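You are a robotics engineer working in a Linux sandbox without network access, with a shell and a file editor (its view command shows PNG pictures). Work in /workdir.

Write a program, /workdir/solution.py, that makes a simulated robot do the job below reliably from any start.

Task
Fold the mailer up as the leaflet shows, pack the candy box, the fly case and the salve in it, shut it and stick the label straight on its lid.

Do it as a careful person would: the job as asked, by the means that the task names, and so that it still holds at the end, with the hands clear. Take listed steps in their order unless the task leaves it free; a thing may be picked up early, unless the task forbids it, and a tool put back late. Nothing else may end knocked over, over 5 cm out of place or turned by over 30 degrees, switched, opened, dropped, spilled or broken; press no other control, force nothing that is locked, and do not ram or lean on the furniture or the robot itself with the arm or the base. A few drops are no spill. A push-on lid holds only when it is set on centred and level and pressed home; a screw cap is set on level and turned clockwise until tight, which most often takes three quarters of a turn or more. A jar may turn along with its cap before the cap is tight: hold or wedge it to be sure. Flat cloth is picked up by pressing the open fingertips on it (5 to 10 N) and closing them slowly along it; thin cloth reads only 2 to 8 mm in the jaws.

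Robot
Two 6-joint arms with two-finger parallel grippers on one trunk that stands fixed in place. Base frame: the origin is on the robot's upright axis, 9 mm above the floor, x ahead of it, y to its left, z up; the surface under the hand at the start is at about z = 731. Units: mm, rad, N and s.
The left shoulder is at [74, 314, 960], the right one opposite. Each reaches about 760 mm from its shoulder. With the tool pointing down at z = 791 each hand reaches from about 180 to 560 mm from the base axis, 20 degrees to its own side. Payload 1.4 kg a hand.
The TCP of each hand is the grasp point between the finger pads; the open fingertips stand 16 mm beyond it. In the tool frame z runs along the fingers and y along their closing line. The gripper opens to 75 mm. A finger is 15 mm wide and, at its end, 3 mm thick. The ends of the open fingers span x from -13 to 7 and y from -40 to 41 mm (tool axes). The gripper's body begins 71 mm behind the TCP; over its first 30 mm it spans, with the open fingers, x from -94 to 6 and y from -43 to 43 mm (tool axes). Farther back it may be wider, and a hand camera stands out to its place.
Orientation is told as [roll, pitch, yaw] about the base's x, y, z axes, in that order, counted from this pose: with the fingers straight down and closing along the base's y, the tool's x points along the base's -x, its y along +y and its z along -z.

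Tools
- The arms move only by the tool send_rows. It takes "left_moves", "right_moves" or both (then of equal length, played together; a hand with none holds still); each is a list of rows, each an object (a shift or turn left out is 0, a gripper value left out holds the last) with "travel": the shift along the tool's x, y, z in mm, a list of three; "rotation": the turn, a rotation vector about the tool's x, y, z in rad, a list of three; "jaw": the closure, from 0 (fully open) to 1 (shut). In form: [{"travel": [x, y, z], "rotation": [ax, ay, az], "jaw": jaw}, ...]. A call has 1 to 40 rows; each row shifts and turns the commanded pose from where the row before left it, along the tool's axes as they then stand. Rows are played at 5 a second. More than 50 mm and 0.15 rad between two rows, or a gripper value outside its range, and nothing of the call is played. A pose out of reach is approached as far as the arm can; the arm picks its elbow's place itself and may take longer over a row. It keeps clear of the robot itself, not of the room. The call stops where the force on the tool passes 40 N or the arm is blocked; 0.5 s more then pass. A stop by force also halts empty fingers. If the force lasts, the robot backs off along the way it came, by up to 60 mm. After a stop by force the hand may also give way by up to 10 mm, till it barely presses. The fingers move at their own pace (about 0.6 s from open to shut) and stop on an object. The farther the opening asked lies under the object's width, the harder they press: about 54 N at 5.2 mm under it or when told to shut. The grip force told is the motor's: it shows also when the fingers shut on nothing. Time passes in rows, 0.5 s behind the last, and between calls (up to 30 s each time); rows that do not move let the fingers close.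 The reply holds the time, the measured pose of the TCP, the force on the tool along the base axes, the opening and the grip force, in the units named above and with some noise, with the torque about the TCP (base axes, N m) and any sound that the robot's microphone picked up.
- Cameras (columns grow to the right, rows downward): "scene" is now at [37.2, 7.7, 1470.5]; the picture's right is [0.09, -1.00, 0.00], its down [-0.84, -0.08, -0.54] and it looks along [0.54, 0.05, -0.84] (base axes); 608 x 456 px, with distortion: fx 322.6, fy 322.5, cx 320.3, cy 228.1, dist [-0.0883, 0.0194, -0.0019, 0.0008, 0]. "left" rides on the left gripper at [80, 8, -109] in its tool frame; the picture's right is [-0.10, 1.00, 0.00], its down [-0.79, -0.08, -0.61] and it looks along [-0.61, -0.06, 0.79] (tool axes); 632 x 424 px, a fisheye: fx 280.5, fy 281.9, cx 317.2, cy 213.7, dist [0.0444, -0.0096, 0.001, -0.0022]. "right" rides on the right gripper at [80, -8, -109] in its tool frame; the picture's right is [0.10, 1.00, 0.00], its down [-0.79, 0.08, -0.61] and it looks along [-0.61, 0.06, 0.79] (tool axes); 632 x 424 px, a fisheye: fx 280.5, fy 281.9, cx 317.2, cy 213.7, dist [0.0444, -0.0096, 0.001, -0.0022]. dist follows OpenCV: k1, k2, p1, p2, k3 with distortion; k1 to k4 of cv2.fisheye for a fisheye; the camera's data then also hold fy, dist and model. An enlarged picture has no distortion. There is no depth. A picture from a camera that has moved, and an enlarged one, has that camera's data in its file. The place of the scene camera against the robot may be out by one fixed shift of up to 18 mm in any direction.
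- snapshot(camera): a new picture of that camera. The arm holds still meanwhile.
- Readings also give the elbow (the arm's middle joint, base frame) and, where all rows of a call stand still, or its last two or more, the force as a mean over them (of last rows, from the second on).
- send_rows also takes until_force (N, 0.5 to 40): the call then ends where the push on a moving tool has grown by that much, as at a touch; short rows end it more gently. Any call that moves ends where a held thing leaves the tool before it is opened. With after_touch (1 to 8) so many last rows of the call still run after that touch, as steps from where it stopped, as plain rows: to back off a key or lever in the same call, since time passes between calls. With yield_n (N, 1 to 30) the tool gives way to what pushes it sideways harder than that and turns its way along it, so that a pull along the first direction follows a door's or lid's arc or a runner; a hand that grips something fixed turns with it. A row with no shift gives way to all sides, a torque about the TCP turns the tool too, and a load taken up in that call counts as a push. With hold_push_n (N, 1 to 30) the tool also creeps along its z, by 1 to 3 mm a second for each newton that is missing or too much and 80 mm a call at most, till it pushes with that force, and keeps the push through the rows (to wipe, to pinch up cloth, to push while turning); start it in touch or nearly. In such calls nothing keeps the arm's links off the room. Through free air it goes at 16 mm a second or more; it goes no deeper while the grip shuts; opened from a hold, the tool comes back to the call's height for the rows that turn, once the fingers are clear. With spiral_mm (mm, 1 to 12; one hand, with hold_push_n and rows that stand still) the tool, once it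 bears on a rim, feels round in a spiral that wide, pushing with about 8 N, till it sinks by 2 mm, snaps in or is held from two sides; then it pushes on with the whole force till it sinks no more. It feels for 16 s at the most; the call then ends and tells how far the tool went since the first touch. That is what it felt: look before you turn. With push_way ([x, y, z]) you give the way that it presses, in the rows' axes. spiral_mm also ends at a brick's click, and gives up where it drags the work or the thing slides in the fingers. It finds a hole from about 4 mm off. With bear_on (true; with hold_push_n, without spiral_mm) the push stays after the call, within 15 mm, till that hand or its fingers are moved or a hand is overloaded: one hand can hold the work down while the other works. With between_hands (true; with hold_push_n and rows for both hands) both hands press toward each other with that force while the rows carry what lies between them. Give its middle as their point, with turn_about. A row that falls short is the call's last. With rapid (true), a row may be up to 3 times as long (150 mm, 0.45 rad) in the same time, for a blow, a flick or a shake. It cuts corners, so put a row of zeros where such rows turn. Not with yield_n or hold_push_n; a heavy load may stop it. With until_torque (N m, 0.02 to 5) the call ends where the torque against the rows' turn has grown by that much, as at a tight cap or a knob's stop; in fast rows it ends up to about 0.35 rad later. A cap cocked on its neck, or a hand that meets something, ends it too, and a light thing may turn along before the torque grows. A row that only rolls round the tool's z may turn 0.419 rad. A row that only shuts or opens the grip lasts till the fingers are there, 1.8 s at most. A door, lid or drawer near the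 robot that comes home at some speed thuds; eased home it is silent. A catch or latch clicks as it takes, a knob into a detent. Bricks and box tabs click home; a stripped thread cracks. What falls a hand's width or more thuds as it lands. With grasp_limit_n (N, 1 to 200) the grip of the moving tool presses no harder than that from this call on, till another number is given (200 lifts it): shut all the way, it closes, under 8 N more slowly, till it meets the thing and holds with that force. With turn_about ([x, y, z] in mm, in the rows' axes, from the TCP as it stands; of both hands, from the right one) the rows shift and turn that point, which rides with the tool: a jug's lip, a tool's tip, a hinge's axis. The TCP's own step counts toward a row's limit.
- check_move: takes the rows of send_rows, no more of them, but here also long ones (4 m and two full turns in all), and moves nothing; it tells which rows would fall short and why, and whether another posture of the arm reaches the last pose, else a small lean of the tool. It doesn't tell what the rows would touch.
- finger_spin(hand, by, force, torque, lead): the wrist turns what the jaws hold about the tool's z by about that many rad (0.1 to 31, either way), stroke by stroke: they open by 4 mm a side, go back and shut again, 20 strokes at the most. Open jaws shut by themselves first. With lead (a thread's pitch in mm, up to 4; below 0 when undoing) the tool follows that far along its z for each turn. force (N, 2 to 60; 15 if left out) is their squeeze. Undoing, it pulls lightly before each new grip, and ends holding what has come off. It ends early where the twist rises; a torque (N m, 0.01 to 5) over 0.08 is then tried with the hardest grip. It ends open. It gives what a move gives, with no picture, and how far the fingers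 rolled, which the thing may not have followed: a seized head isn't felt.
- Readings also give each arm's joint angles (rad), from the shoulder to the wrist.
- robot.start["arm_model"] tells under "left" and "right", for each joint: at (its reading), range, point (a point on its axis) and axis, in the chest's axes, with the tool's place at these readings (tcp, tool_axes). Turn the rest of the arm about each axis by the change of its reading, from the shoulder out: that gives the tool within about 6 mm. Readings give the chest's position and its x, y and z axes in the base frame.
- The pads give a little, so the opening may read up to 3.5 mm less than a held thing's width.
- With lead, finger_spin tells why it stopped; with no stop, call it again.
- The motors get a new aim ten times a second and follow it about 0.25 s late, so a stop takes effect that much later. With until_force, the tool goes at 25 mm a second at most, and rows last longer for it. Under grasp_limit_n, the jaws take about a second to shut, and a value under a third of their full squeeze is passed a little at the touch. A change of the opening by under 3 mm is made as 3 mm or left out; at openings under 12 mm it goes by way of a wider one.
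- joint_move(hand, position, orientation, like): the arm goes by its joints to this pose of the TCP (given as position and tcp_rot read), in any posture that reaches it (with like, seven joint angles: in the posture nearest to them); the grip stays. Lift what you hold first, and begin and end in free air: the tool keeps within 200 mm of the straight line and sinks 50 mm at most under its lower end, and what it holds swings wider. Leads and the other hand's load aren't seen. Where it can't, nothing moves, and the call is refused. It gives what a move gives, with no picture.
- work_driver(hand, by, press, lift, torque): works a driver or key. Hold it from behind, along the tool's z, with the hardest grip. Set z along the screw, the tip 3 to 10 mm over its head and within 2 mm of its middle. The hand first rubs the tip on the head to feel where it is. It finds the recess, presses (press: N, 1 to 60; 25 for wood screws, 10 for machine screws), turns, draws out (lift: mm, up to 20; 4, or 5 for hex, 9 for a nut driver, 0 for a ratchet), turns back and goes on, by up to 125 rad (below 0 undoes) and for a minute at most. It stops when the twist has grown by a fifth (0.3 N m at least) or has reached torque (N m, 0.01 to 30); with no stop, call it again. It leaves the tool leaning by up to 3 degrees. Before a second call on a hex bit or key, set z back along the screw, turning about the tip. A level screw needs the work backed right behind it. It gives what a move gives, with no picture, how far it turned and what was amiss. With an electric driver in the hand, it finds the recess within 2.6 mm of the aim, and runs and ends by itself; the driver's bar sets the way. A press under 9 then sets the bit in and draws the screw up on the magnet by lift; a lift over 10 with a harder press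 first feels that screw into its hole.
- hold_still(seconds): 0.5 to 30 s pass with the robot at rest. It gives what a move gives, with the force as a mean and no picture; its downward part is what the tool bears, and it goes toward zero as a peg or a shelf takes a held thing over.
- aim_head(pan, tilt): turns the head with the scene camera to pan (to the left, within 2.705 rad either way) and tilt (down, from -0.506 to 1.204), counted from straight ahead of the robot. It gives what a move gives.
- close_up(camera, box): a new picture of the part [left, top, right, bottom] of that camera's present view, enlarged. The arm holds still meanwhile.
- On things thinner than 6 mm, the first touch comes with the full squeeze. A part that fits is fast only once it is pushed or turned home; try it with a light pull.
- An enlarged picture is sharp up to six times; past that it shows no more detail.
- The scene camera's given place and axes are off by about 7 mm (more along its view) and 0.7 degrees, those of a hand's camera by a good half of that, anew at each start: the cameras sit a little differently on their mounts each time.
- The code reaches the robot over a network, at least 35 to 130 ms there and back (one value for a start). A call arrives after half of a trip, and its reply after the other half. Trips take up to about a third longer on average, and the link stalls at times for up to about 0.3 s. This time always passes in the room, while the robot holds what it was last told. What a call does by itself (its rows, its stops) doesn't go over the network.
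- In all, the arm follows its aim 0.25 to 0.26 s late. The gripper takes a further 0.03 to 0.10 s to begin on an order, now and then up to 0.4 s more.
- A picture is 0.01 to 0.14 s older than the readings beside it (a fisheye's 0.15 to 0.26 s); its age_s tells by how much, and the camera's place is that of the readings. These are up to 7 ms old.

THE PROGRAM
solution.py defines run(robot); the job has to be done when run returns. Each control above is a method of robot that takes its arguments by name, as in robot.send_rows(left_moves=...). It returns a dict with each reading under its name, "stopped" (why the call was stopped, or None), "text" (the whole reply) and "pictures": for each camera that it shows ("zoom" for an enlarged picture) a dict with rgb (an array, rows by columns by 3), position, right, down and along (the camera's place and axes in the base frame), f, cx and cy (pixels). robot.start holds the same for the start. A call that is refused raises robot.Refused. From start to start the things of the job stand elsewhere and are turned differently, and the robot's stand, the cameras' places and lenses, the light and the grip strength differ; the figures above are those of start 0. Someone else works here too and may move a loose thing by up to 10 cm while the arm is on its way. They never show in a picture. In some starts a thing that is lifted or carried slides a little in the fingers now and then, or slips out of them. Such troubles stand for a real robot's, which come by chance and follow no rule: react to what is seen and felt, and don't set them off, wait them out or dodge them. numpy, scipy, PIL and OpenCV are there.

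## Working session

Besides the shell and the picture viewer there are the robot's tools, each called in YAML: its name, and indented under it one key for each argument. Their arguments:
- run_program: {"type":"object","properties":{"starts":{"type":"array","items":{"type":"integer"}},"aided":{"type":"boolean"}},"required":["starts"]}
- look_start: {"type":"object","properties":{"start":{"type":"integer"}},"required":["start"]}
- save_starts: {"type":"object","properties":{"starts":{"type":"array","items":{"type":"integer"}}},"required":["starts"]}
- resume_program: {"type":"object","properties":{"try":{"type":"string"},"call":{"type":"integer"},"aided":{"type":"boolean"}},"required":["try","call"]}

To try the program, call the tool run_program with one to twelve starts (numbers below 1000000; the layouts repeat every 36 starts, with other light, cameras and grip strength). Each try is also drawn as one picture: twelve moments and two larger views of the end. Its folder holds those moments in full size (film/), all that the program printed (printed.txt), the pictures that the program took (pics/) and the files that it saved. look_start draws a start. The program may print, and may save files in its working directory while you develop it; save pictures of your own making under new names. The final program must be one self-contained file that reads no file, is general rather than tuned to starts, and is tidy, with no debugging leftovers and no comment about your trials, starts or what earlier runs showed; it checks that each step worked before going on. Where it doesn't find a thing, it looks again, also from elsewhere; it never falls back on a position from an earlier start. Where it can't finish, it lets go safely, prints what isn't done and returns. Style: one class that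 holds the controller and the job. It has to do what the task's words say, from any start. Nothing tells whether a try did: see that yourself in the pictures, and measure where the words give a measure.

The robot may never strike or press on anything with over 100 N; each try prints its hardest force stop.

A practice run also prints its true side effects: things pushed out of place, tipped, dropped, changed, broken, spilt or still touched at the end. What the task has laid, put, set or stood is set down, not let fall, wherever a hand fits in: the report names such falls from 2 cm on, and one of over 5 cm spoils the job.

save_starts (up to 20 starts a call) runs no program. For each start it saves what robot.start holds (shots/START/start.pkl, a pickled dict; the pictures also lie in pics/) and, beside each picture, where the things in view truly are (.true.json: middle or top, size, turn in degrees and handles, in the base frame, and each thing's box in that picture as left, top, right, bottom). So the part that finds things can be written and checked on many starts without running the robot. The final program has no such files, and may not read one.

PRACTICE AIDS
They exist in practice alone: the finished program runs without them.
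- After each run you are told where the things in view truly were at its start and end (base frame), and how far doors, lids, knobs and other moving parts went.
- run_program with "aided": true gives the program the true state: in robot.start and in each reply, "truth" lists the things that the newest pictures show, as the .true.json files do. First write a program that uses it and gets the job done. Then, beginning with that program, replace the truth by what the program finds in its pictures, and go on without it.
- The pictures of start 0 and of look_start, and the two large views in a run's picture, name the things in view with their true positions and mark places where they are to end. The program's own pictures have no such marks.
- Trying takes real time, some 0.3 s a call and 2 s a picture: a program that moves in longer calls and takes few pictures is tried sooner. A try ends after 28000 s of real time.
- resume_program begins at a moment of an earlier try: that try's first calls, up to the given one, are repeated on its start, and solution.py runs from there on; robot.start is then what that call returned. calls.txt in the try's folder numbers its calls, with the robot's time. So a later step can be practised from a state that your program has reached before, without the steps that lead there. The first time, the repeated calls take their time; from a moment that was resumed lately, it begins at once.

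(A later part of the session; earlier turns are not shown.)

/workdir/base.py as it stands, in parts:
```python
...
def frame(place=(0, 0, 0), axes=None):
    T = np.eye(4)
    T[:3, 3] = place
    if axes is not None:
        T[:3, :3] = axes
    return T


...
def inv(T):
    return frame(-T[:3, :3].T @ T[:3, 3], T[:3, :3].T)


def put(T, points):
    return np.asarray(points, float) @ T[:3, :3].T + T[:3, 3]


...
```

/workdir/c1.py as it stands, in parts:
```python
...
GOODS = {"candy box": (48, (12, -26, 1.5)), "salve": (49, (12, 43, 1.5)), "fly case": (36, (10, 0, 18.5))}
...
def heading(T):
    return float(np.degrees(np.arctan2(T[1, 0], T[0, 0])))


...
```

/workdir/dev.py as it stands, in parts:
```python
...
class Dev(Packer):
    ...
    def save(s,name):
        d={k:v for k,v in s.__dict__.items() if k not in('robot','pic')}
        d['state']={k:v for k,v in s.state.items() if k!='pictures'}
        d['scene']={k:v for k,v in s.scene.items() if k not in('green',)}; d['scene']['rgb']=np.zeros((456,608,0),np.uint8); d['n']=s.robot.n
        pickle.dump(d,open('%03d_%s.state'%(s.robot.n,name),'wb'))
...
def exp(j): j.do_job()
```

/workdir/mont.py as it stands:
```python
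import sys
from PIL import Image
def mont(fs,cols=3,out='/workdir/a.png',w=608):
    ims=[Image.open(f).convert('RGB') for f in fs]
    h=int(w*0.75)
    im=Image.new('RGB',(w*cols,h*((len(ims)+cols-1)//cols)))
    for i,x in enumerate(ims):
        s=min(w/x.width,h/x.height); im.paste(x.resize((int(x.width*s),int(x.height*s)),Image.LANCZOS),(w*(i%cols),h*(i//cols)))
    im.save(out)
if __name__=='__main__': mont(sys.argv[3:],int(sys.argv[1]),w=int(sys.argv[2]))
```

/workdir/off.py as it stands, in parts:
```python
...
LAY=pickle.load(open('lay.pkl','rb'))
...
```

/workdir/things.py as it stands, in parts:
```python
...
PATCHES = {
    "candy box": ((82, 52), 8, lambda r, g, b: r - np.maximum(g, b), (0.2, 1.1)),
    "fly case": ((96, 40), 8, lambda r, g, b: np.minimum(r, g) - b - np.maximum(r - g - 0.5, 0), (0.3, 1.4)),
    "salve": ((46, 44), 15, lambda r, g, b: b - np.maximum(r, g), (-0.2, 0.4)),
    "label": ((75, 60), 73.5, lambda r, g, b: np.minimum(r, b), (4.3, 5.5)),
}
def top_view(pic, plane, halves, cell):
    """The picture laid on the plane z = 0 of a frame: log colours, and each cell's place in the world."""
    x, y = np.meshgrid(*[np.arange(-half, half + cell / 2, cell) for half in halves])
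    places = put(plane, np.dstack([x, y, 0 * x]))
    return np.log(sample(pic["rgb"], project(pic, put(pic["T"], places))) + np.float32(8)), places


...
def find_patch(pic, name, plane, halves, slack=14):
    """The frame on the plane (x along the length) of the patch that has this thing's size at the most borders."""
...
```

```bash
cd /workdir && awk '$1>=175 && $1<=304' runs/088_start23/trace.txt | cut -c1-150 | grep -v -e withdraw -e 'ear:1[0-9] R' -e 'side:3 R' 
```

```text
175 reach_behind_lid:3 R 233,68,21 e 6,13,-4 F -11,5,2 w0.0 | B=18
176 lift_back:3 R 220,72,54 e 3,17,-11 F 8,1,-3 w0.0 | B=29 lid=2
177 lift_back:3 R 218,65,63 e 1,10,-2 F -1,2,-0 w0.0 | 
178 lift_back:3 R 196,65,98 e -0,10,-5 F 7,1,-2 w0.0 | B=39 lid=5 y=-8 yaw=5
179 lift_back:3 R 165,67,124 e -2,12,-10 F 11,2,-3 w0.0 | B=50 lid=8
180 lift_back:3 R 123,66,141 e -8,11,-17 F -0,4,-2 w0.0 | B=63
181 lift_back:3 R 79,68,153 e -12,13,-19 F -3,4,-3 w0.0 | B=78
183 leave_lid:1 R 211,63,86 e 5,8,-2 F -9,3,1 w0.0 | B=37 lid=1
184 leave_lid:2 R 204,166,110 e -2,1,-8 F 0,-0,-0 w0.0 | 
187 bend_back:3 L -40,189,122 e 0,-0,-1 F -3,1,0 w49.6 | 
188 bend_back:3 L -14,165,32 e 1,1,-1 F -1,1,1 w49.6 | 
189 bend_back:4 L -13,164,32 e 2,1,-1 F -2,1,1 w2.0 | 
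190 reach_behind_lid:3 R 61,169,126 e 1,-1,-2 F -5,0,1 w0.0 | 
191 reach_behind_lid:3 R 223,61,58 e 4,6,-0 F -10,3,2 w0.0 | Lt=6 Li=70
192 bend_back:5 R 200,53,102 e 0,-2,4 F 2,-0,-2 w0.0 | B=45 Lo=3 z=759 tilt=5
193 bend_back:5 R 170,55,132 e 0,0,0 F 5,-0,-1 w0.0 | Lt=7 z=761
194 bend_back:5 R 135,56,157 e 2,1,-0 F 7,-0,0 w0.0 | lid=4 Lbe=-2
195 bend_back:5 R 95,55,172 e 3,-0,-0 F 8,-1,-0 w0.0 | lid=6 Li=71
196 bend_back:5 R 42,55,172 e -5,-0,-5 F 3,-0,-2 w0.0 | x=457
197 bend_back:5 R 5,57,167 e 2,2,-3 F 8,-0,-1 w0.0 | Lo=0 Lt=5 z=748 yaw=3 tilt=0
198 bend_back:5 R -37,55,152 e 0,0,-1 F 4,-1,-1 w0.0 | 
199 bend_back:5 R -70,55,127 e 1,0,0 F 3,0,1 w0.0 | 
200 bend_back:6 R 11,55,38 e -12,5,-1 F -4,2,8 w0.0 | B=137 lid=2 Rbe=-2
201 bend_back:7 R 14,55,39 e -3,5,4 F 5,-0,7 w0.0 | B=139 Rbe=-5
202 bend_back:7 R 13,55,37 e 0,5,7 F 6,2,9 w0.0 | B=141 Li=70 Rbe=-9
203 bend_back:7 R 7,54,35 e -6,4,5 F -0,1,8 w0.0 | Rbe=-12
205 bend_back:9 R -62,50,134 e 4,-0,2 F 5,-1,0 w0.0 | lid=3 x=455 y=-10
206 leave_lid:1 R 100,55,168 e -0,-0,-2 F -8,1,-0 w0.0 | lid=1 Rbe=-0
207 leave_lid:2 R 100,165,200 e -0,0,0 F -3,-1,1 w0.0 | B=84
208 bend_back:11 L -13,164,32 e 2,-0,-1 F -2,0,1 w49.9 | Li=67
214 fold_ear:14 L 17,170,117 e -3,-0,-3 F -4,1,-0 w0.0 | 
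215 fold_ear:14 L 93,129,22 e 11,1,11 F -2,2,5 w0.0 | B=81 x=457
216 fold_ear:15 L 78,130,27 e 20,3,16 F 5,-1,0 w0.0 | B=89 Lbe=14
217 fold_ear:15 L 76,130,26 e 18,3,15 F 2,2,4 w0.0 | Lbe=16
218 fold_ear:15 L 73,128,27 e 15,1,16 F 5,-0,3 w0.0 | Lbe=22
219 fold_ear:15 L 51,119,23 e 6,-9,12 F 2,0,2 w0.0 | Lbe=54
220 fold_ear:15 L 26,110,15 e -7,-15,0 F 4,-2,-3 w0.0 | Lbe=76
221 fold_ear:15 L 16,111,13 e -7,-6,-5 F 0,1,-2 w0.0 | Lbe=71
222 fold_ear:16 L 14,104,17 e -3,-0,-3 F -1,3,-1 w0.0 | B=84 Lbe=81
223 fold_ear:16 L 16,88,21 e -0,-2,1 F -2,2,1 w0.0 | B=82 Lbe=102
224 fold_ear:16 L 21,75,19 e -0,0,-1 F -3,3,-0 w0.0 | B=80 Lbe=121
225 fold_ear:16 L 33,64,20 e 1,2,0 F -3,2,1 w0.0 | B=74 Lbe=141
227 fold_ear:18 L -3,124,71 e -3,-1,-4 F -0,-0,-2 w0.0 | Lbe=81
233 fold_ear:14 L -95,161,109 e 0,1,-1 F 1,0,2 w0.0 | 
234 fold_ear:14 L -77,130,10 e -1,2,-1 F -2,3,3 w0.0 | 
235 fold_ear:15 L -57,127,10 e 1,-0,-1 F -2,-1,2 w0.0 | Lfe=2
236 fold_ear:15 L -48,129,7 e -3,0,-4 F -5,1,-0 w0.0 | Lfe=17
237 fold_ear:15 L -35,127,11 e -2,3,-3 F -1,2,0 w0.0 | Lfe=29
238 fold_ear:15 L -29,117,14 e -5,0,-4 F -6,3,1 w0.0 | Lfe=53
239 fold_ear:15 L -27,118,15 e -3,1,-3 F -4,3,-0 w0.0 | Lfe=55
240 fold_ear:15 L -26,117,16 e -2,-0,-2 F -4,3,-1 w0.0 | Lfe=56
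241 fold_ear:16 L -31,116,11 e -14,12,-9 F -7,5,3 w0.0 | F=93
242 fold_ear:16 L -29,115,13 e -12,11,-7 F -2,4,-1 w0.0 | Lfe=58
243 fold_ear:16 L -29,114,13 e -12,9,-7 F -4,6,2 w0.0 | Lfe=61
244 fold_ear:16 L -39,110,12 e -23,21,-8 F -3,8,2 w0.0 | Lfe=63 x=459 y=-14
245 fold_ear:16 L -46,102,12 e -25,28,-8 F -5,12,4 w0.0 | Lfe=86 y=-16
246 fold_ear:16 L -45,97,16 e -13,35,-4 F 3,12,7 w0.0 | y=-18
248 fold_ear:18 L -3,134,92 e -3,-1,-3 F 6,-3,-1 w0.0 | F=85 Lfe=49
254 fold_ear:14 L -95,160,108 e 0,0,-2 F -2,3,1 w0.0 | 
255 fold_ear:14 L -77,130,9 e -2,2,-2 F -2,3,2 w0.0 | 
256 fold_ear:15 L -54,131,12 e 4,4,1 F -2,1,-0 w0.0 | 
257 fold_ear:15 L -43,127,13 e 2,-1,2 F -3,0,1 w0.0 | 
258 fold_ear:15 L -30,122,18 e 3,-3,3 F -2,1,1 w0.0 | 
259 fold_ear:15 L -26,114,18 e -3,-3,0 F -4,2,-0 w0.0 | Lfe=58
260 fold_ear:16 L -23,105,17 e -6,0,-3 F -4,2,0 w0.0 | F=90 Lfe=90
261 fold_ear:16 L -24,95,17 e -8,6,-3 F -3,3,0 w0.0 | F=92 Lfe=111
262 fold_ear:16 L -32,75,18 e -11,0,-2 F -3,4,2 w0.0 | F=85 Lfe=141
263 fold_ear:16 L -34,60,19 e -3,-2,-1 F 3,-1,-0 w0.0 | F=79 Lfe=154
265 fold_ear:18 L -2,134,93 e -2,-1,-2 F 4,-2,-1 w0.0 | Lfe=89
268 nudge_walls:2 R -35,50,107 e -0,1,0 F -4,2,0 w0.0 | 
269 nudge_walls:2 R -15,34,15 e -1,1,-0 F -2,0,2 w0.0 | 
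270 nudge_walls:2 R -11,31,3 e 3,-2,2 F 3,-1,16 w0.0 | 
271 reach_behind_lid:3 L 58,171,221 e -2,1,-3 F -3,0,1 w0.0 | 
272 reach_behind_lid:3 L 138,56,150 e -1,1,-4 F -5,2,-0 w0.0 | 
273 nudge_walls:4 L 65,63,185 e 13,5,-0 F 6,1,0 w0.0 | B=91 lid=1 x=457
274 leave_lid:1 L 100,54,169 e -1,-1,-1 F -4,-1,-1 w0.0 | B=84
275 leave_lid:2 L 98,166,192 e -3,1,-8 F 1,-1,-2 w0.0 | 
276 nudge_walls:7 L -39,160,170 e 1,-0,0 F 4,-1,1 w0.0 | 
277 nudge_walls:8 L -74,72,41 e 2,-0,-1 F 1,0,4 w0.0 | 
278 nudge_walls:9 L -55,75,39 e -2,3,-3 F -3,2,1 w0.0 | F=90
279 nudge_walls:10 L -82,100,128 e -2,0,-2 F 0,-1,-2 w0.0 | F=85
285 pull_side:4 L -32,193,124 e -2,1,-1 F -5,2,0 w50.2 | 
286 pull_side:4 L -0,167,34 e -0,0,-2 F -2,1,1 w50.2 | 
287 pull_side:5 L 0,166,35 e 0,-1,-1 F -2,0,1 w2.3 | Lt=6
288 pull_side:6 L -0,162,54 e -0,4,-3 F 4,2,-4 w2.3 | Lo=14 Li=60
289 pull_side:6 L -3,147,76 e -3,3,1 F -2,5,-0 w2.3 | Lo=38 Li=44
290 pull_side:6 L -5,129,92 e -5,1,2 F -4,7,1 w2.3 | Lbe=83 Lo=59 Lt=4 Li=26
291 pull_side:6 L -6,107,100 e -6,-2,2 F -5,6,2 w2.3 | B=82 Lbe=87 Lo=80 Li=6
292 pull_side:6 L -4,94,100 e -4,5,0 F -3,6,1 w2.3 | Lfe=91 Lbe=91 Lo=90 Li=-5
293 pull_side:6 L -4,93,100 e -4,4,0 F -3,6,1 w2.3 | 
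294 pull_side:6 L -2,92,102 e -2,3,2 F 1,4,2 w2.3 | Lfe=93
296 pull_side:8 L -2,138,88 e -2,2,-1 F 5,-2,-1 w2.0 | Lfe=89 Lbe=81 Lo=51 Lt=6 Li=24
297 pull_side:9 L -2,138,87 e -2,3,-1 F 2,-1,1 w30.2 | Lo=49
298 pull_side:10 L -1,143,129 e -1,-0,-1 F 2,-1,-1 w30.2 | 
304 roll_side:4 L -2,201,129 e -2,1,-2 F 3,-0,1 w54.2 | 
```

```bash
cd /workdir && awk '$1>=214 && $1<=250 || $1>=313 && $1<=351' runs/088_start24/trace.txt | cut -c1-150 | grep -v -e 'ear:1[0-9] R' 
```

```text
214 bend_front:9 L 26,20,103 e 6,-3,-4 F -7,4,-2 w0.0 | 
215 bend_front:9 L 29,-0,10 e 1,-0,-5 F -3,3,2 w0.0 | 
216 bend_front:9 L 31,-5,6 e 3,-5,4 F 1,-1,23 w0.0 | 
217 bend_front:10 R -116,91,97 e -1,1,-3 F 2,0,1 w0.0 | 
218 bend_front:10 R -120,64,7 e -2,2,-2 F -1,-0,2 w0.0 | 
219 bend_front:11 R -109,60,13 e -5,-2,-0 F -8,2,2 w0.0 | 
220 bend_front:11 R -101,58,26 e -3,-4,2 F -5,-0,1 w0.0 | F=38
221 bend_front:11 R -94,59,34 e -4,-3,1 F -4,-1,-2 w0.0 | F=48
222 bend_front:11 R -83,60,41 e -6,-2,1 F -10,4,3 w0.0 | F=66
223 bend_front:11 R -78,59,43 e -2,-3,3 F -7,2,0 w0.0 | F=69
224 bend_front:11 R -61,59,47 e 3,-3,3 F -8,2,1 w0.0 | F=88
225 bend_front:12 R -48,59,47 e 5,-3,2 F -8,2,2 w0.0 | F=102
226 bend_front:12 R -40,58,46 e 3,-4,2 F -5,1,1 w0.0 | F=111
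227 bend_front:12 R -31,59,42 e 1,-3,1 F -6,2,4 w0.0 | F=124
228 bend_front:12 R -25,58,36 e -2,-4,1 F -8,0,4 w0.0 | F=135 Lfe=-2 Rfe=-2
229 bend_front:12 R -20,58,33 e -5,-4,7 F -8,2,9 w0.0 | F=141 Lfe=-11 Rfe=-11
230 bend_front:12 R -17,58,32 e -2,-4,5 F -8,1,13 w0.0 | F=145 Lfe=-21 Rfe=-21
231 bend_front:12 R -15,57,31 e -0,-5,4 F -7,0,13 w0.0 | F=147 Lfe=-28 Rfe=-28
233 bend_front:14 R -94,61,102 e 1,-1,2 F -0,-0,-4 w0.0 | F=89 Lfe=-21 Rfe=-21
234 withdraw:5 L -195,417,246 e 1,-2,2 F 2,2,-0 w0.0  R -192,381,242 e -1,-1,-2 F -1,-3,-2 w0.0 | Lt=7 x=443 z=761 tilt=21
236 lift_back:2 L -24,23,105 e 1,-4,-2 F -3,4,-0 w0.0 | 
237 lift_back:2 L 16,8,28 e 16,-12,13 F -2,2,5 w0.0 | F=143 B=19 x=475 y=-32 z=743 yaw=-4 tilt=0
238 lift_back:2 L 21,-1,25 e 21,-21,23 F 1,-1,26 w0.0 | F=150 Lfe=-30 Rfe=-30
239 reach_behind_lid:3 R 58,170,92 e -2,-0,-3 F -1,-0,3 w0.0 | F=155 Lfe=-50 Rfe=-50
240 reach_behind_lid:3 R 233,57,32 e 5,2,8 F -11,2,3 w0.0 | F=162 B=11 lid=-3 Lfe=-75 Rfe=-75
241 lift_back:3 R 220,51,72 e 3,-4,7 F 7,-1,-2 w0.0 | B=15
242 lift_back:3 R 194,51,103 e -2,-4,0 F 5,-1,-2 w0.0 | 
243 lift_back:3 R 162,51,133 e -5,-4,-2 F 4,-1,-1 w0.0 | 
244 lift_back:3 R 130,53,157 e -1,-2,-1 F 9,-1,-0 w0.0 | Lfe=-76 Rfe=-76
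245 lift_back:3 R 88,53,170 e -3,-2,-3 F 6,-1,-0 w0.0 | 
247 leave_lid:1 R 204,54,84 e -2,-1,-4 F -8,1,2 w0.0 | 
248 leave_lid:2 R 205,165,113 e -1,0,-5 F -2,-1,-2 w0.0 | 
249 withdraw:5 L -198,419,239 e -1,0,-4 F -4,-2,-3 w0.0  R -194,381,243 e -1,-0,-0 F 3,-0,1 w0.0 | Lfe=-44 Rfe=-44 z=747 tilt=5
316 fold_ear:14 L -133,160,105 e -2,0,-5 F -2,-0,1 w0.0 | 
317 fold_ear:14 L -108,128,8 e 2,-0,-3 F -1,1,1 w0.0 | 
318 fold_ear:15 L -66,140,-1 e -8,13,-12 F -5,3,-0 w0.0 | F=90 Lfe=-16
319 fold_ear:15 L -59,136,-1 e -14,8,-12 F -7,3,2 w0.0 | Lfe=-4
320 fold_ear:15 L -34,131,14 e 11,2,3 F -1,1,-1 w0.0 | Lfe=25
321 fold_ear:15 L -25,121,19 e 8,-4,5 F -4,2,1 w0.0 | Lfe=45
322 fold_ear:15 L -21,117,17 e 2,-0,-1 F -4,3,-0 w0.0 | Lfe=58
323 fold_ear:16 L -30,116,12 e -13,11,-8 F -8,6,3 w0.0 | F=93 Lfe=62
324 fold_ear:16 L -27,115,14 e -10,11,-6 F -4,8,5 w0.0 | x=474
325 fold_ear:16 L -28,116,13 e -12,11,-7 F -7,10,5 w0.0 | 
326 fold_ear:16 L -44,116,12 e -28,26,-8 F -10,14,7 w0.0 | 
327 fold_ear:16 L -50,114,13 e -29,39,-7 F -8,16,7 w0.0 | 
328 fold_ear:16 L -42,108,16 e -11,46,-4 F 5,15,8 w0.0 | Lfe=82
330 fold_ear:18 L -5,135,92 e -5,0,-3 F 5,-1,-0 w0.0 | Lfe=47 y=-36 yaw=-4
331 withdraw:5 L -249,424,244 e -3,-1,-0 F 0,-0,-3 w0.0  R -212,372,243 e -0,-2,-0 F -2,-2,-3 w0.0 | 
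336 fold_ear:14 L -94,156,108 e 1,-4,-2 F -0,-0,0 w0.0 | 
337 fold_ear:14 L -73,127,8 e 2,-1,-3 F -2,3,3 w0.0 | 
338 fold_ear:15 L -51,125,12 e 7,-2,1 F -1,0,3 w0.0 | 
339 fold_ear:15 L -42,125,11 e 3,-3,-0 F -5,1,1 w0.0 | 
340 fold_ear:15 L -27,121,16 e 7,-4,1 F 2,-0,0 w0.0 | 
341 fold_ear:15 L -26,112,15 e -3,-5,-3 F -5,2,2 w0.0 | Lfe=62
342 fold_ear:16 L -37,114,9 e -20,10,-11 F -8,6,2 w0.0 | Lfe=65
343 fold_ear:16 L -36,114,10 e -19,10,-10 F -7,8,4 w0.0 | 
344 fold_ear:16 L -36,114,10 e -19,10,-10 F -6,8,2 w0.0 | 
345 fold_ear:16 L -52,114,9 e -36,24,-11 F -9,13,5 w0.0 | 
346 fold_ear:16 L -55,112,12 e -34,38,-8 F -2,14,6 w0.0 | 
347 fold_ear:16 L -50,109,14 e -19,47,-6 F 4,13,6 w0.0 | Lfe=84
349 fold_ear:18 L -3,135,90 e -3,-0,-5 F 1,-2,-1 w0.0 | Lfe=48 x=480 y=-39 yaw=-7
350 withdraw:5 L -267,414,245 e -1,-2,1 F -1,-1,-3 w0.0  R -201,381,243 e -0,0,-1 F 0,-1,-2 w0.0 | 
```

```bash
cd /workdir && grep -n -A16 'def fold_ear' old/v84/c3.py | grep -E 'interp|bend'; for r in 082 084 088; do for d in runs/${r}_start*; do s=${d##*start}; echo -n "$r/$s: "; grep -E 'fold_ear_._-' $d/printed.txt | sed -E 's/.*fold_ear_(.)_-\] [0-9]+s/\1/; s/ (F|B|[LR](be|o|t|i|w)|lid|tuck)[=~][-0-9~]*//g; s/\| err [-0-9.,]* //' | tr '\n' ';'; echo; done; done
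```

```text
138-            return np.array([end * (53 - 37 * s + 5 * c), 90 + 37 * c + 10 * s, np.interp(e, [20, 70], [11, 20])])
142-                return 120, np.interp(e, [0, 90], [35, 25]), np.interp(e, [0, 90], [27, 22])
143-            return 90, 32, np.interp(e, [50, 110], [20, 3])
149-        self.bend(hand, arc, [0, 20, 40, 60], tilt, 1, 5)
150-        self.bend(hand, arc, steps(60, 152, 24), tilt, 1.5, 4)
082/1: 
082/12: 
082/14: l Lfe=92~93 at 442,4,4;r Rfe~98 at 432,85,5;
082/17: l Lfe=90~93 at 424,-2,-2;r Rfe~99 at 441,41,4;
082/18: l Lfe~92 at 416,-44,-6;r Rfe~93 at 432,45,0;
082/20: 
082/23: l Lfe=89~84 at 440,-16,6;r Rfe~97 at 438,46,3;
082/26: 
082/29: l Lfe=91~93 at 428,35,2;r Rfe~90 at 412,75,-2;
082/33: l Lfe=88~90 at 443,12,7;r Rfe~96 at 411,91,-16;
082/5: 
082/7: 
084/1: l Lfe=93~95 at 422,-10,-3;r Rfe~97 at 425,78,3;
084/12: 
084/14: l Lfe=93~94 at 439,2,2;r Rfe~97 at 427,87,3;
084/20: l Lfe=92~93 at 418,95,8;r Rfe~90 at 411,141,7;
084/22: l Lfe=90~92 at 424,37,5;r Rfe~95 at 426,77,4;
084/26: l Lfe=89~90 at 383,122,-3;r Rfe~95 at 416,233,2;
084/28: l Lfe=93~94 at 422,79,8;r Rfe~88 at 428,156,8;
084/33: l Lfe=92~94 at 422,5,5;r Rfe~93 at 406,87,-8;
084/5: l Lfe=89~92 at 433,19,1;r Rfe~91 at 421,108,1;
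084/7: l Lfe=90~92 at 428,139,7;r Rfe~98 at 434,43,4;
088/0: l Lfe=48~48 at 444,42,1;l Lfe=100~101 at 443,42,1;r Rfe~97 at 445,68,12;
088/11: l Lfe~49 at 487,-63,-8;l Lfe~103 at 486,-63,-7;r Rfe=96~99 at 469,-5,3;
088/12: 
088/18: l Lfe~48 at 454,-50,-11;l Lfe~91 at 454,-50,-11;r Rfe=93~95 at 420,6,3;
088/2: 
088/20: l Lfe=48~48 at 425,63,4;l Lfe=91~92 at 425,64,4;r Rfe~96 at 415,111,13;
088/23: l Lfe=49~49 at 440,-21,3;l Lfe=89~92 at 440,-21,3;
088/24: l Lfe~47 at 471,-37,-5;l at 475,-40,-7;l at 478,-41,-8;
088/26: l Lfe=48~50 at 391,122,-2;l Lfe=90~91 at 391,122,-2;r Rfe~93 at 431,189,8;
088/28: l Lfe=50~49 at 421,74,6;l Lfe=91~92 at 421,74,6;r Rfe~95 at 416,130,13;
088/3: l Lfe=48~46 at 433,41,6;l Lfe=88~90 at 433,41,6;
088/5: l Lfe=87~90 at 441,23,1;r Rfe~98 at 414,91,5;
```

```bash
cd /workdir && awk '$1>=313 && $1<=343' runs/088_start3/trace.txt | cut -c1-150 | grep -v -e withdraw -e ':3 R'; grep raise_inner runs/088_start3/trace.txt | cut -c1-150; grep raise_inner runs/088_start26/trace.txt | cut -c1-150 | grep -v -e ':[46] '; grep raise_inner runs/088_start5/trace.txt | cut -c1-150| grep -v -e ':[46] '
```

```text
313 pull_side:4 L 3,165,37 e 3,1,0 F -3,1,1 w49.6 | 
314 pull_side:5 L 5,163,38 e 5,-1,2 F -2,1,4 w2.1 | Lt=65
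315 pull_side:6 L 1,157,59 e 1,-1,2 F -2,2,-2 w2.1 | Lo=20 Lt=56 Li=4
316 pull_side:6 L 1,143,78 e 1,-2,2 F -0,2,-3 w2.1 | Lo=41 Lt=43 Li=2 yaw=9
317 pull_side:6 L 0,129,89 e 0,1,-1 F -3,3,-0 w2.1 | Lo=56 Lt=32 Li=1
318 pull_side:6 L -0,113,96 e -0,3,-2 F -2,3,-3 w2.1 | Lo=73 Lt=18 Li=-1
319 pull_side:6 L 2,105,100 e 2,16,0 F -1,8,-0 w2.1 | Lo=80 Lt=12
320 pull_side:6 L 2,104,100 e 2,15,0 F -1,10,1 w2.1 | 
322 pull_side:8 L 2,137,86 e 2,1,-2 F 6,-2,-2 w2.1 | Lo=52 Lt=25 Li=3
323 pull_side:9 L 0,138,88 e 0,3,0 F -0,-1,-1 w30.1 | Lo=44 Lt=30
324 pull_side:10 L -2,144,130 e -2,2,0 F 2,-1,-1 w30.1 | 
330 roll_side:4 L -1,206,126 e -1,2,-2 F -0,0,2 w54.0 | 
331 roll_side:4 L -2,187,71 e -2,2,-1 F -1,2,3 w54.0 | 
332 roll_side:6 L 0,154,84 e 0,2,-1 F -2,0,-1 w54.0 | Lo=52 Lt=44
333 roll_side:6 L 1,115,87 e 1,3,-1 F -2,2,0 w54.0 | Lo=67 Lt=58 Li=6
334 roll_side:6 L 3,88,82 e 3,2,1 F -2,2,1 w54.0 | Lo=76 Lt=69
335 roll_side:6 L 3,78,68 e 3,3,3 F -4,3,2 w54.0 | Lo=80 Lt=80 Li=9
336 roll_side:6 L 4,70,69 e 4,-3,19 F -5,2,16 w54.0 | Lfe=90 Lbe=90 Lo=90 Lt=68
337 roll_side:6 L 5,71,65 e 5,-3,28 F -13,4,21 w48.0 | Lt=74
338 roll_side:6 L 7,74,62 e 7,-4,32 F -10,2,21 w40.0 | Lt=80
339 roll_side:6 L 9,78,61 e 9,-4,36 F -10,2,22 w30.4 | Lt=87
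340 roll_side:7 L 16,72,29 e 16,-17,11 F 2,-3,4 w0.0 | Lo=89 Lt=98 Li=60
341 roll_side:8 L -2,151,110 e -2,1,0 F 3,-2,-1 w75.0 | Lfe=88 Lo=50 Lt=48 Li=31 y=50
101 raise_inner:6 R -4,38,104 e 1,1,1 F 0,-0,1 w0.0 | 
102 raise_inner:6 R -1,1,15 e -1,1,-0 F 1,-0,1 w0.0 | 
103 raise_inner:6 R 2,3,10 e 2,3,8 F -3,3,26 w0.0 | 
104 raise_inner:7 L -24,220,121 e 1,0,1 F -6,1,-0 w0.0 | 
105 raise_inner:10 L -29,222,4 e -4,1,-2 F -0,-0,1 w0.0 | 
106 raise_inner:11 L -28,223,0 e -3,3,1 F 0,1,7 w0.0 | 
107 raise_inner:12 L -30,217,-0 e -5,0,0 F -2,6,1 w0.0 | 
108 raise_inner:13 L -25,170,47 e 0,-26,-1 F -0,0,-1 w0.0 | Lt=2
109 raise_inner:15 L -23,207,65 e 2,-1,2 F 1,0,-1 w0.0 | 
110 raise_inner:21 L -11,114,41 e -1,-11,-0 F -2,1,1 w0.0 | 
111 raise_inner:22 L -26,191,101 e -1,1,1 F 6,-2,-1 w0.0 | 
114 raise_inner:6 R -7,39,104 e -2,2,1 F -6,3,0 w0.0 | 
115 raise_inner:6 R -1,1,15 e -1,1,0 F -4,2,2 w0.0 | 
116 raise_inner:6 R -2,-0,9 e -2,-0,8 F -5,3,25 w0.0 | 
117 raise_inner:7 L -22,219,121 e 3,-1,1 F -6,2,-0 w0.0 | 
118 raise_inner:10 L -29,221,5 e -4,0,-1 F 0,0,2 w0.0 | 
119 raise_inner:11 L -27,222,1 e -2,2,1 F 1,1,7 w0.0 | 
120 raise_inner:12 L -32,218,-0 e -7,2,0 F -6,9,1 w0.0 | Li=2
121 raise_inner:13 L -29,189,49 e -4,-7,1 F -1,4,1 w0.0 | Lt=41 Li=19
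122 raise_inner:15 L -22,210,66 e 3,2,3 F 1,-1,-2 w0.0 | Lt=18 Li=6
123 raise_inner:21 L -12,123,40 e -2,-2,-2 F -2,2,2 w0.0 | Lo=2 Lt=119 Li=16
124 raise_inner:22 L -28,191,101 e -3,1,1 F 3,-3,-2 w0.0 | Lo=1 Lt=66 Li=7
135 raise_inner:7 L -25,222,121 e -0,2,1 F -6,0,0 w0.0 | 
136 raise_inner:10 L -26,223,5 e -1,2,-1 F -1,0,2 w0.0 | 
137 raise_inner:11 L -29,224,0 e -4,4,1 F -1,2,7 w0.0 | 
138 raise_inner:12 L -26,216,0 e -1,-1,1 F 2,7,1 w0.0 | 
139 raise_inner:13 L -27,194,47 e -2,-2,-1 F 1,6,2 w0.0 | Lt=20 Li=33
140 raise_inner:15 L -26,212,62 e -1,4,-1 F -2,-2,-2 w0.0 | Lt=6 Li=13
141 raise_inner:21 L -12,122,40 e -2,-3,-1 F 0,1,2 w0.0 | Lo=2 Lt=18 Li=120
142 raise_inner:22 L -24,190,102 e 1,-0,2 F 4,-0,-1 w0.0 | Lt=8 Li=67
424 raise_inner:7 R -25,219,111 e -0,-1,-9 F -7,4,-2 w0.0 | 
425 raise_inner:10 R -25,216,4 e -0,-5,-2 F -2,2,2 w0.0 | 
426 raise_inner:11 R -23,216,-3 e 2,-4,-3 F 2,-1,5 w0.0 | 
427 raise_inner:12 R -28,217,-4 e -3,0,-3 F -5,13,0 w0.0 | 
428 raise_inner:13 R -20,181,55 e 5,-15,7 F 2,4,4 w0.0 | Rt=40 Ri=23
429 raise_inner:15 R -28,209,53 e -3,1,-10 F 3,-1,-2 w0.0 | Rt=17 Ri=8
430 raise_inner:21 R -15,121,36 e -5,-4,-6 F -3,3,2 w0.0 | Rt=117 Ri=19
431 raise_inner:22 R -25,191,98 e 0,1,-2 F 5,-4,-0 w0.0 | Rt=65 Ri=9
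183 raise_inner:7 L -27,222,121 e -2,2,1 F -4,1,0 w0.0 | 
184 raise_inner:10 L -26,221,4 e -1,0,-2 F -0,0,2 w0.0 | 
185 raise_inner:11 L -26,222,0 e -1,2,1 F -0,0,6 w0.0 | 
186 raise_inner:12 L -28,216,-0 e -3,-1,0 F -4,7,4 w0.0 | 
187 raise_inner:13 L -26,194,47 e -1,-2,-1 F -0,6,2 w0.0 | Lt=18 Li=35
188 raise_inner:15 L -22,213,61 e 3,4,-3 F 3,-2,-1 w0.0 | Lt=5 Li=14
189 raise_inner:21 L -12,123,39 e -2,-2,-2 F -3,2,2 w0.0 | Lo=2 Lt=16 Li=123
190 raise_inner:22 L -26,191,96 e -1,1,-4 F 3,-0,-2 w0.0 | Lo=1 Lt=6 Li=69
465 raise_inner:7 R -30,220,121 e -5,0,1 F -6,3,-2 w0.0 | 
466 raise_inner:10 R -26,219,8 e -1,-2,2 F -1,0,2 w0.0 | 
467 raise_inner:11 R -25,221,0 e -0,1,1 F 0,1,3 w0.0 | 
468 raise_inner:12 R -24,215,1 e 1,-2,2 F 3,6,-0 w0.0 | 
469 raise_inner:13 R -26,195,45 e -1,-1,-3 F 0,6,2 w0.0 | Rt=20 Ri=30
470 raise_inner:15 R -24,212,60 e 1,3,-3 F 4,-2,-1 w0.0 | Rt=6 Ri=12
471 raise_inner:21 R -12,124,42 e -2,-1,1 F -2,3,2 w0.0 | Rt=18 Ri=117
472 raise_inner:22 R -29,190,97 e -4,0,-3 F 4,-3,-1 w0.0 | Rt=8 Ri=65
```

```bash
cd /workdir && cat things.py && ls runs/088_start2/pics | tail -22 | tr '\n' ' '; cat runs/088_start12/calls.txt | cut -c1-100 | head -30
```

```text
# For each thing: the length and width of its patch, the height at which the patch's middle is seen,
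# what sets its log colour apart, and the range in which the border to its surroundings may lie.
PATCHES = {
    "candy box": ((82, 52), 8, lambda r, g, b: r - np.maximum(g, b), (0.2, 1.1)),
    "fly case": ((96, 40), 8, lambda r, g, b: np.minimum(r, g) - b - np.maximum(r - g - 0.5, 0), (0.3, 1.4)),
    "salve": ((46, 44), 15, lambda r, g, b: b - np.maximum(r, g), (-0.2, 0.4)),
    "label": ((75, 60), 73.5, lambda r, g, b: np.minimum(r, b), (4.3, 5.5)),
}


def top_view(pic, plane, halves, cell):
    """The picture laid on the plane z = 0 of a frame: log colours, and each cell's place in the world."""
    x, y = np.meshgrid(*[np.arange(-half, half + cell / 2, cell) for half in halves])
    places = put(plane, np.dstack([x, y, 0 * x]))
    return np.log(sample(pic["rgb"], project(pic, put(pic["T"], places))) + np.float32(8)), places


def disc(size):
    return cv2.getStructuringElement(cv2.MORPH_ELLIPSE, (1 + 2 * round(size / 2),) * 2)


def find_patch(pic, name, plane, halves, slack=14):
    """The frame on the plane (x along the length) of the patch that has this thing's size at the most borders."""
    cell = max(max(halves) / 330, 0.5)
    size, _, tint, borders = PATCHES[name]
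    view, places = top_view(pic, plane, halves, cell)
    view, hits = tint(*np.moveaxis(view, -1, 0)), []
    for border in np.linspace(*borders, 16):
        mask = cv2.morphologyEx((view > border).astype(np.uint8), cv2.MORPH_CLOSE, disc(3 / cell))
        for contour in cv2.findContours(mask, cv2.RETR_LIST, cv2.CHAIN_APPROX_SIMPLE)[0]:
            if cv2.contourArea(contour) * cell**2 < np.prod(size):
                cv2.drawContours(mask, [contour], 0, 1, -1)
        mask = cv2.morphologyEx(mask, cv2.MORPH_OPEN, disc(20 / cell))
        for contour in cv2.findContours(mask, cv2.RETR_LIST, cv2.CHAIN_APPROX_SIMPLE)[0]:
            centre, sides, angle = cv2.minAreaRect(places[contour[:, 0, 1], contour[:, 0, 0], :2].astype(np.float32))
            full = cv2.contourArea(contour) * cell**2 > 0.72 * np.prod(sides)
            if full and np.linalg.norm(np.sort(sides)[::-1] + cell - size) < slack:
                hits.append([*centre, (angle + 90 * (sides[0] > sides[1])) % 180 - 90])
    groups = [[other for other in hits if np.linalg.norm(np.subtract(other, hit)[:2]) < 10] for hit in hits[::-1]]
    group = max(groups, key=len, default=[])
    pic['dbg']=len(group)
    if len(group) < 2:
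        return None
    x, y, angle = group[len(group) // 2]
    return frame([x, y, plane[2, 3]], turn([0, 0, 1], angle))


def find_table(pic, near):
    """A frame on the table's front edge (x into the table), which lies before the point near."""
    best = (-np.inf, None)
    for angle in range(-20, 21):
        plane = frame(near, turn([0, 0, 1], angle)) @ frame([-220, 0, 0])
        red = top_view(pic, plane, (160, 400), 4)[0][..., 0]
        rise = np.clip(red[:, 4:] - red[:, :-4], -0.5, 0.5).mean(0)
        if rise.max() > best[0]:
            best = (rise.max(), plane @ frame([4 * (rise.argmax() - 38), 0, 0]))
    return best[1]


def find_leaflet(pic, table):
    """A frame at the right front corner of the white leaflet, which stands at the table's back."""
    wood = np.median(top_view(pic, table @ frame([150, 0, 0]), (140, 450), 8)[0], (0, 1))
    corner = np.full((56, 26), -1, np.float32)
    corner[6:, 6:] = 0.2
    corner[6:9, 6:] = corner[6:, 6:9] = 1
    best = (-np.inf, None)
    for angle in range(-12, 13, 3):
        plane = table @ frame([360, 250, 0], turn([0, 0, 1], angle))
        view, places = top_view(pic, plane, (180, 300), 4)
        r, g, b = np.moveaxis(view - wood, -1, 0)
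        paper = np.clip((b - r) / 0.35, 0, 1) * np.clip((r + 0.3) / 0.25, 0, 1)
        _, score, _, (column, row) = cv2.minMaxLoc(cv2.matchTemplate(paper, corner, cv2.TM_CCORR))
        if score > best[0]:
            best = (score, frame(places[row + 6, column + 6], plane[:3, :3]))
    return best[1]
073_right.json 073_right.png 076_right.json 076_right.png 079_zoom.json 079_zoom.png 080_scene.json 080_scene.png 081_scene.json 081_scene.png 082_zoom.json 082_zoom.png 083_scene.json 083_scene.png 085_left.json 085_left.png 087_left.json 087_left.png 090_left.json 090_left.png 092_left.json 092_left.png 1 2.5 s send_rows
2 3.4 s joint_move
3 4.2 s joint_move
4 5.4 s aim_head
5 5.5 s snapshot
6 5.7 s close_up
7 5.9 s snapshot
8 6.1 s check_move
9 6.2 s check_move
10 6.3 s check_move
11 6.5 s check_move
12 9.9 s send_rows
13 10.0 s snapshot
14 10.2 s check_move
15 10.3 s check_move
16 12.3 s send_rows
17 12.4 s snapshot
18 17.2 s send_rows
19 17.4 s check_move
20 17.5 s check_move
21 17.6 s check_move
22 17.8 s check_move
23 21.2 s send_rows
24 21.3 s snapshot
25 21.5 s check_move
26 21.6 s check_move
27 23.7 s send_rows
28 23.8 s snapshot
29 28.4 s send_rows
30 28.6 s check_move
```

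```bash
cd /workdir && rm -f a.png; python3 mont.py 3 600 runs/088_start2/pics/{083_scene,085_left,087_left,090_left,092_left}.png runs/088_start12/pics/*scene.png; ls runs/088_start12/pics/*.png | xargs -n1 basename | tr '\n' ' '
```

```text
000_left.png 000_right.png 000_scene.png 006_scene.png 007_zoom.png 008_scene.png 014_left.png 019_left.png 027_left.png 032_left.png 040_left.png 045_left.png 
```

View /workdir/a.png

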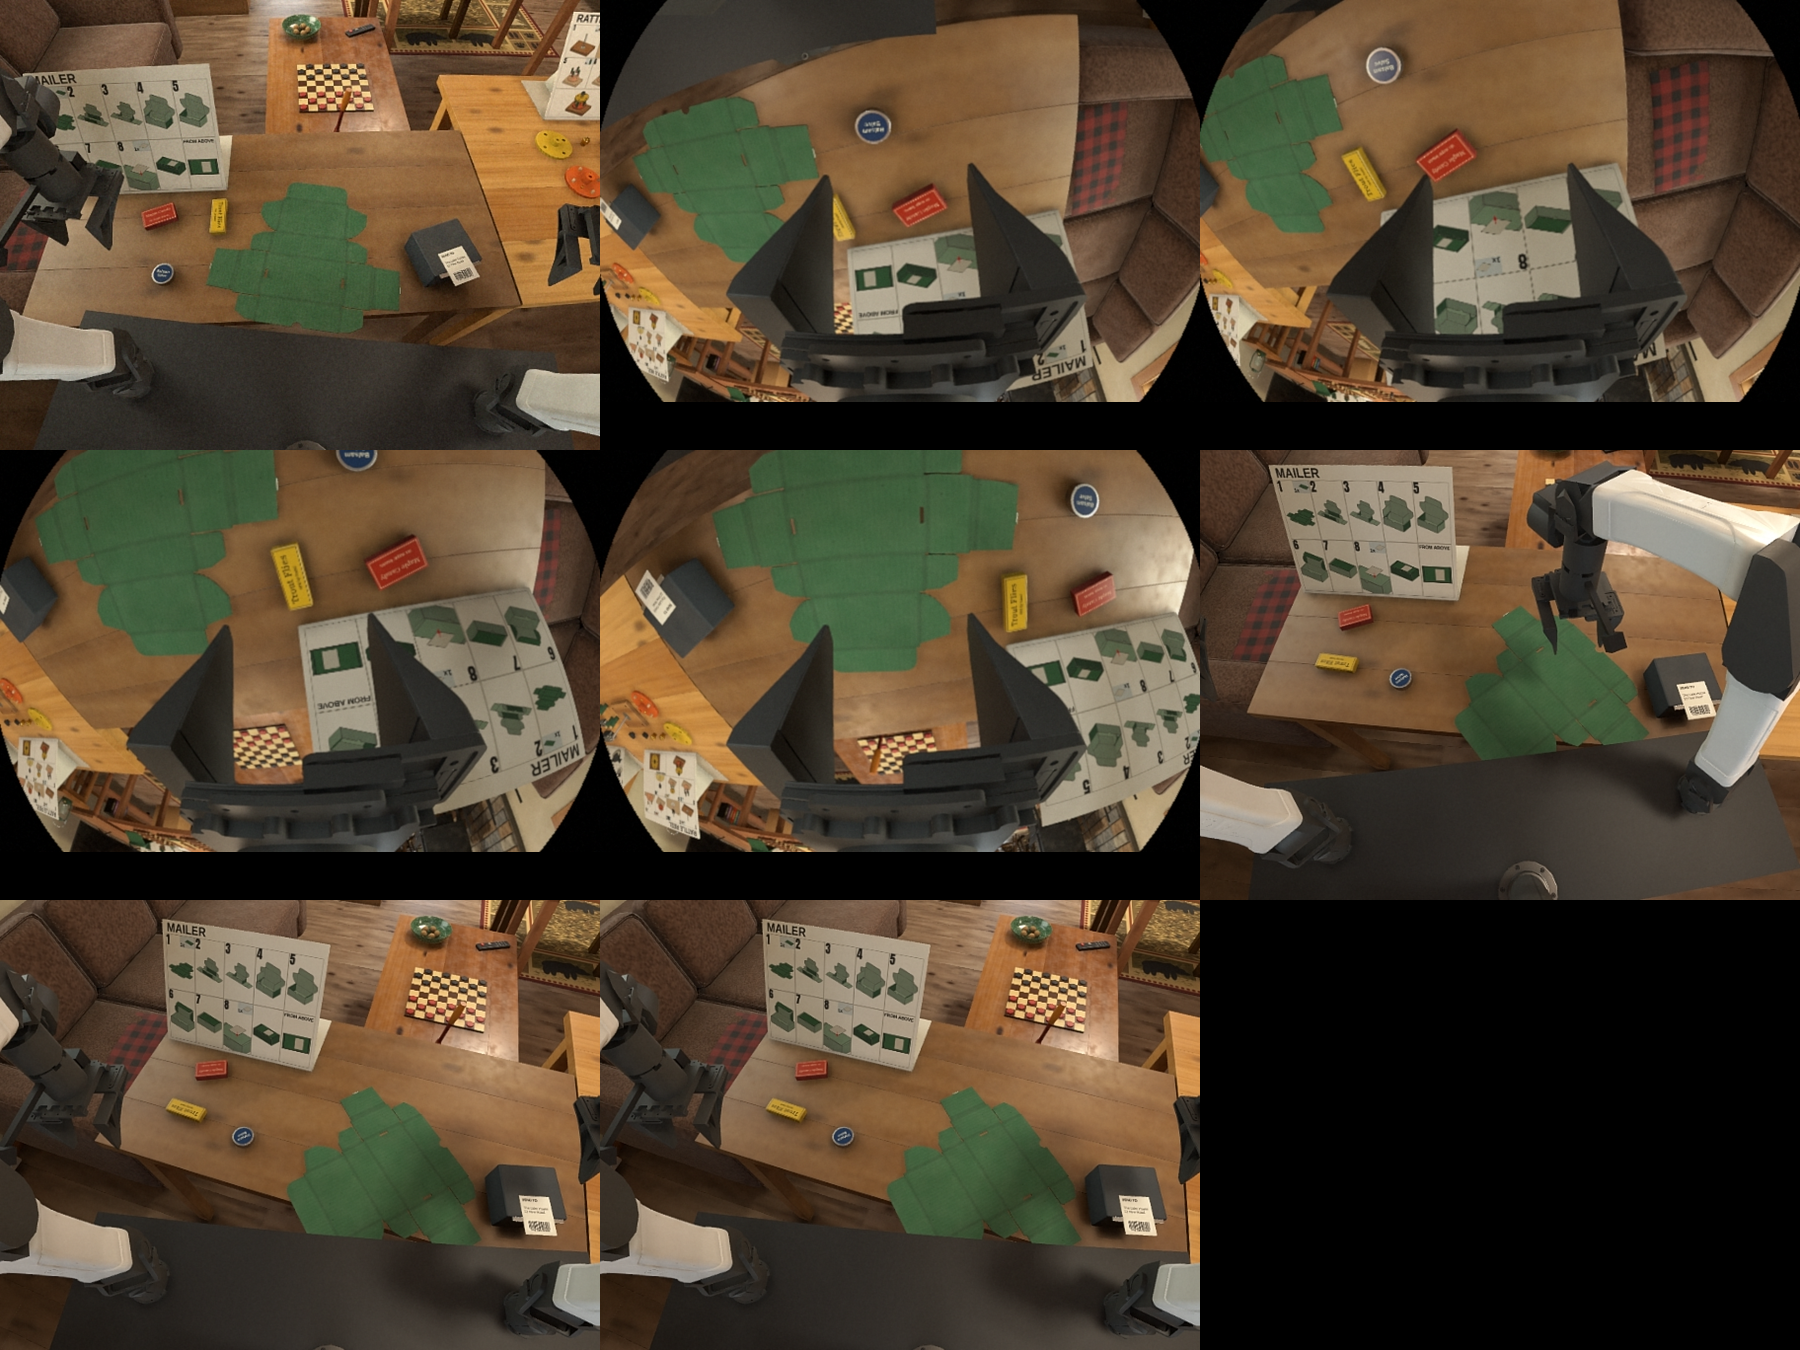

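```bash
cd /workdir && cat > /tmp/d.py <<'E'
exec(open('off.py').read())
import json
from PIL import Image
d=pickle.load(open(glob.glob('runs/088_start2/068*.state')[0],'rb'))
print('table',d['table'][:3,3],heading(d['table']),'leaf',d['leaflet'][:3,3],heading(d['leaflet']),'lay',LAY[2]['E'][:3,3],heading(LAY[2]['E']),LAY[2]['leaf'][:3,3])
def load(f):
    p=json.load(open(f+'.json')); p['rgb']=np.array(Image.open(f+'.png').convert('RGB')); return p
pic=load('runs/088_start2/pics/083_scene'); pic['T']=d['scene']['T']
middle = put(inv(d['table']), d['leaflet'][:3, 3])[1] + 70
plane=d['table']@frame([200,middle,8])
for n in GOODS:
    r=find_patch(pic,n,plane,(260,400),20); print(n,None if r is None else r[:3,3],pic['dbg'])
view,places=top_view(pic,frame([430,425,750]),(80,80),0.5)
t=PATCHES['candy box'][2](*np.moveaxis(view,-1,0))
Image.fromarray(np.hstack([(np.exp(view)-8).clip(0,255),np.dstack([t*200]*3).clip(0,255)]).astype(np.uint8)).save('a.png')
print(t[160,::10].round(1))
E
rm -f a.png; python3 /tmp/d.py
```

```text
table [-29.   21.9 750.5] 5.0 leaf [196.8  33.4 750.5] -4.0 lay [181.   38.9 751. ] -1.0 [550. 300. 751.]
candy box None 0
salve [281.  372.6 758.5] 7
fly case None 1
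[0.3 0.3 0.3 0.3 0.3 0.3 0.3 0.3 0.3 0.4 0.6 0.8 1.  0.6 0.9 1.  0.7 0.9 1.  0.7 0.7 1.  1.  0.6 0.6 0.3 0.3 0.3 0.3 0.3 0.3 0.1 0.1]
```

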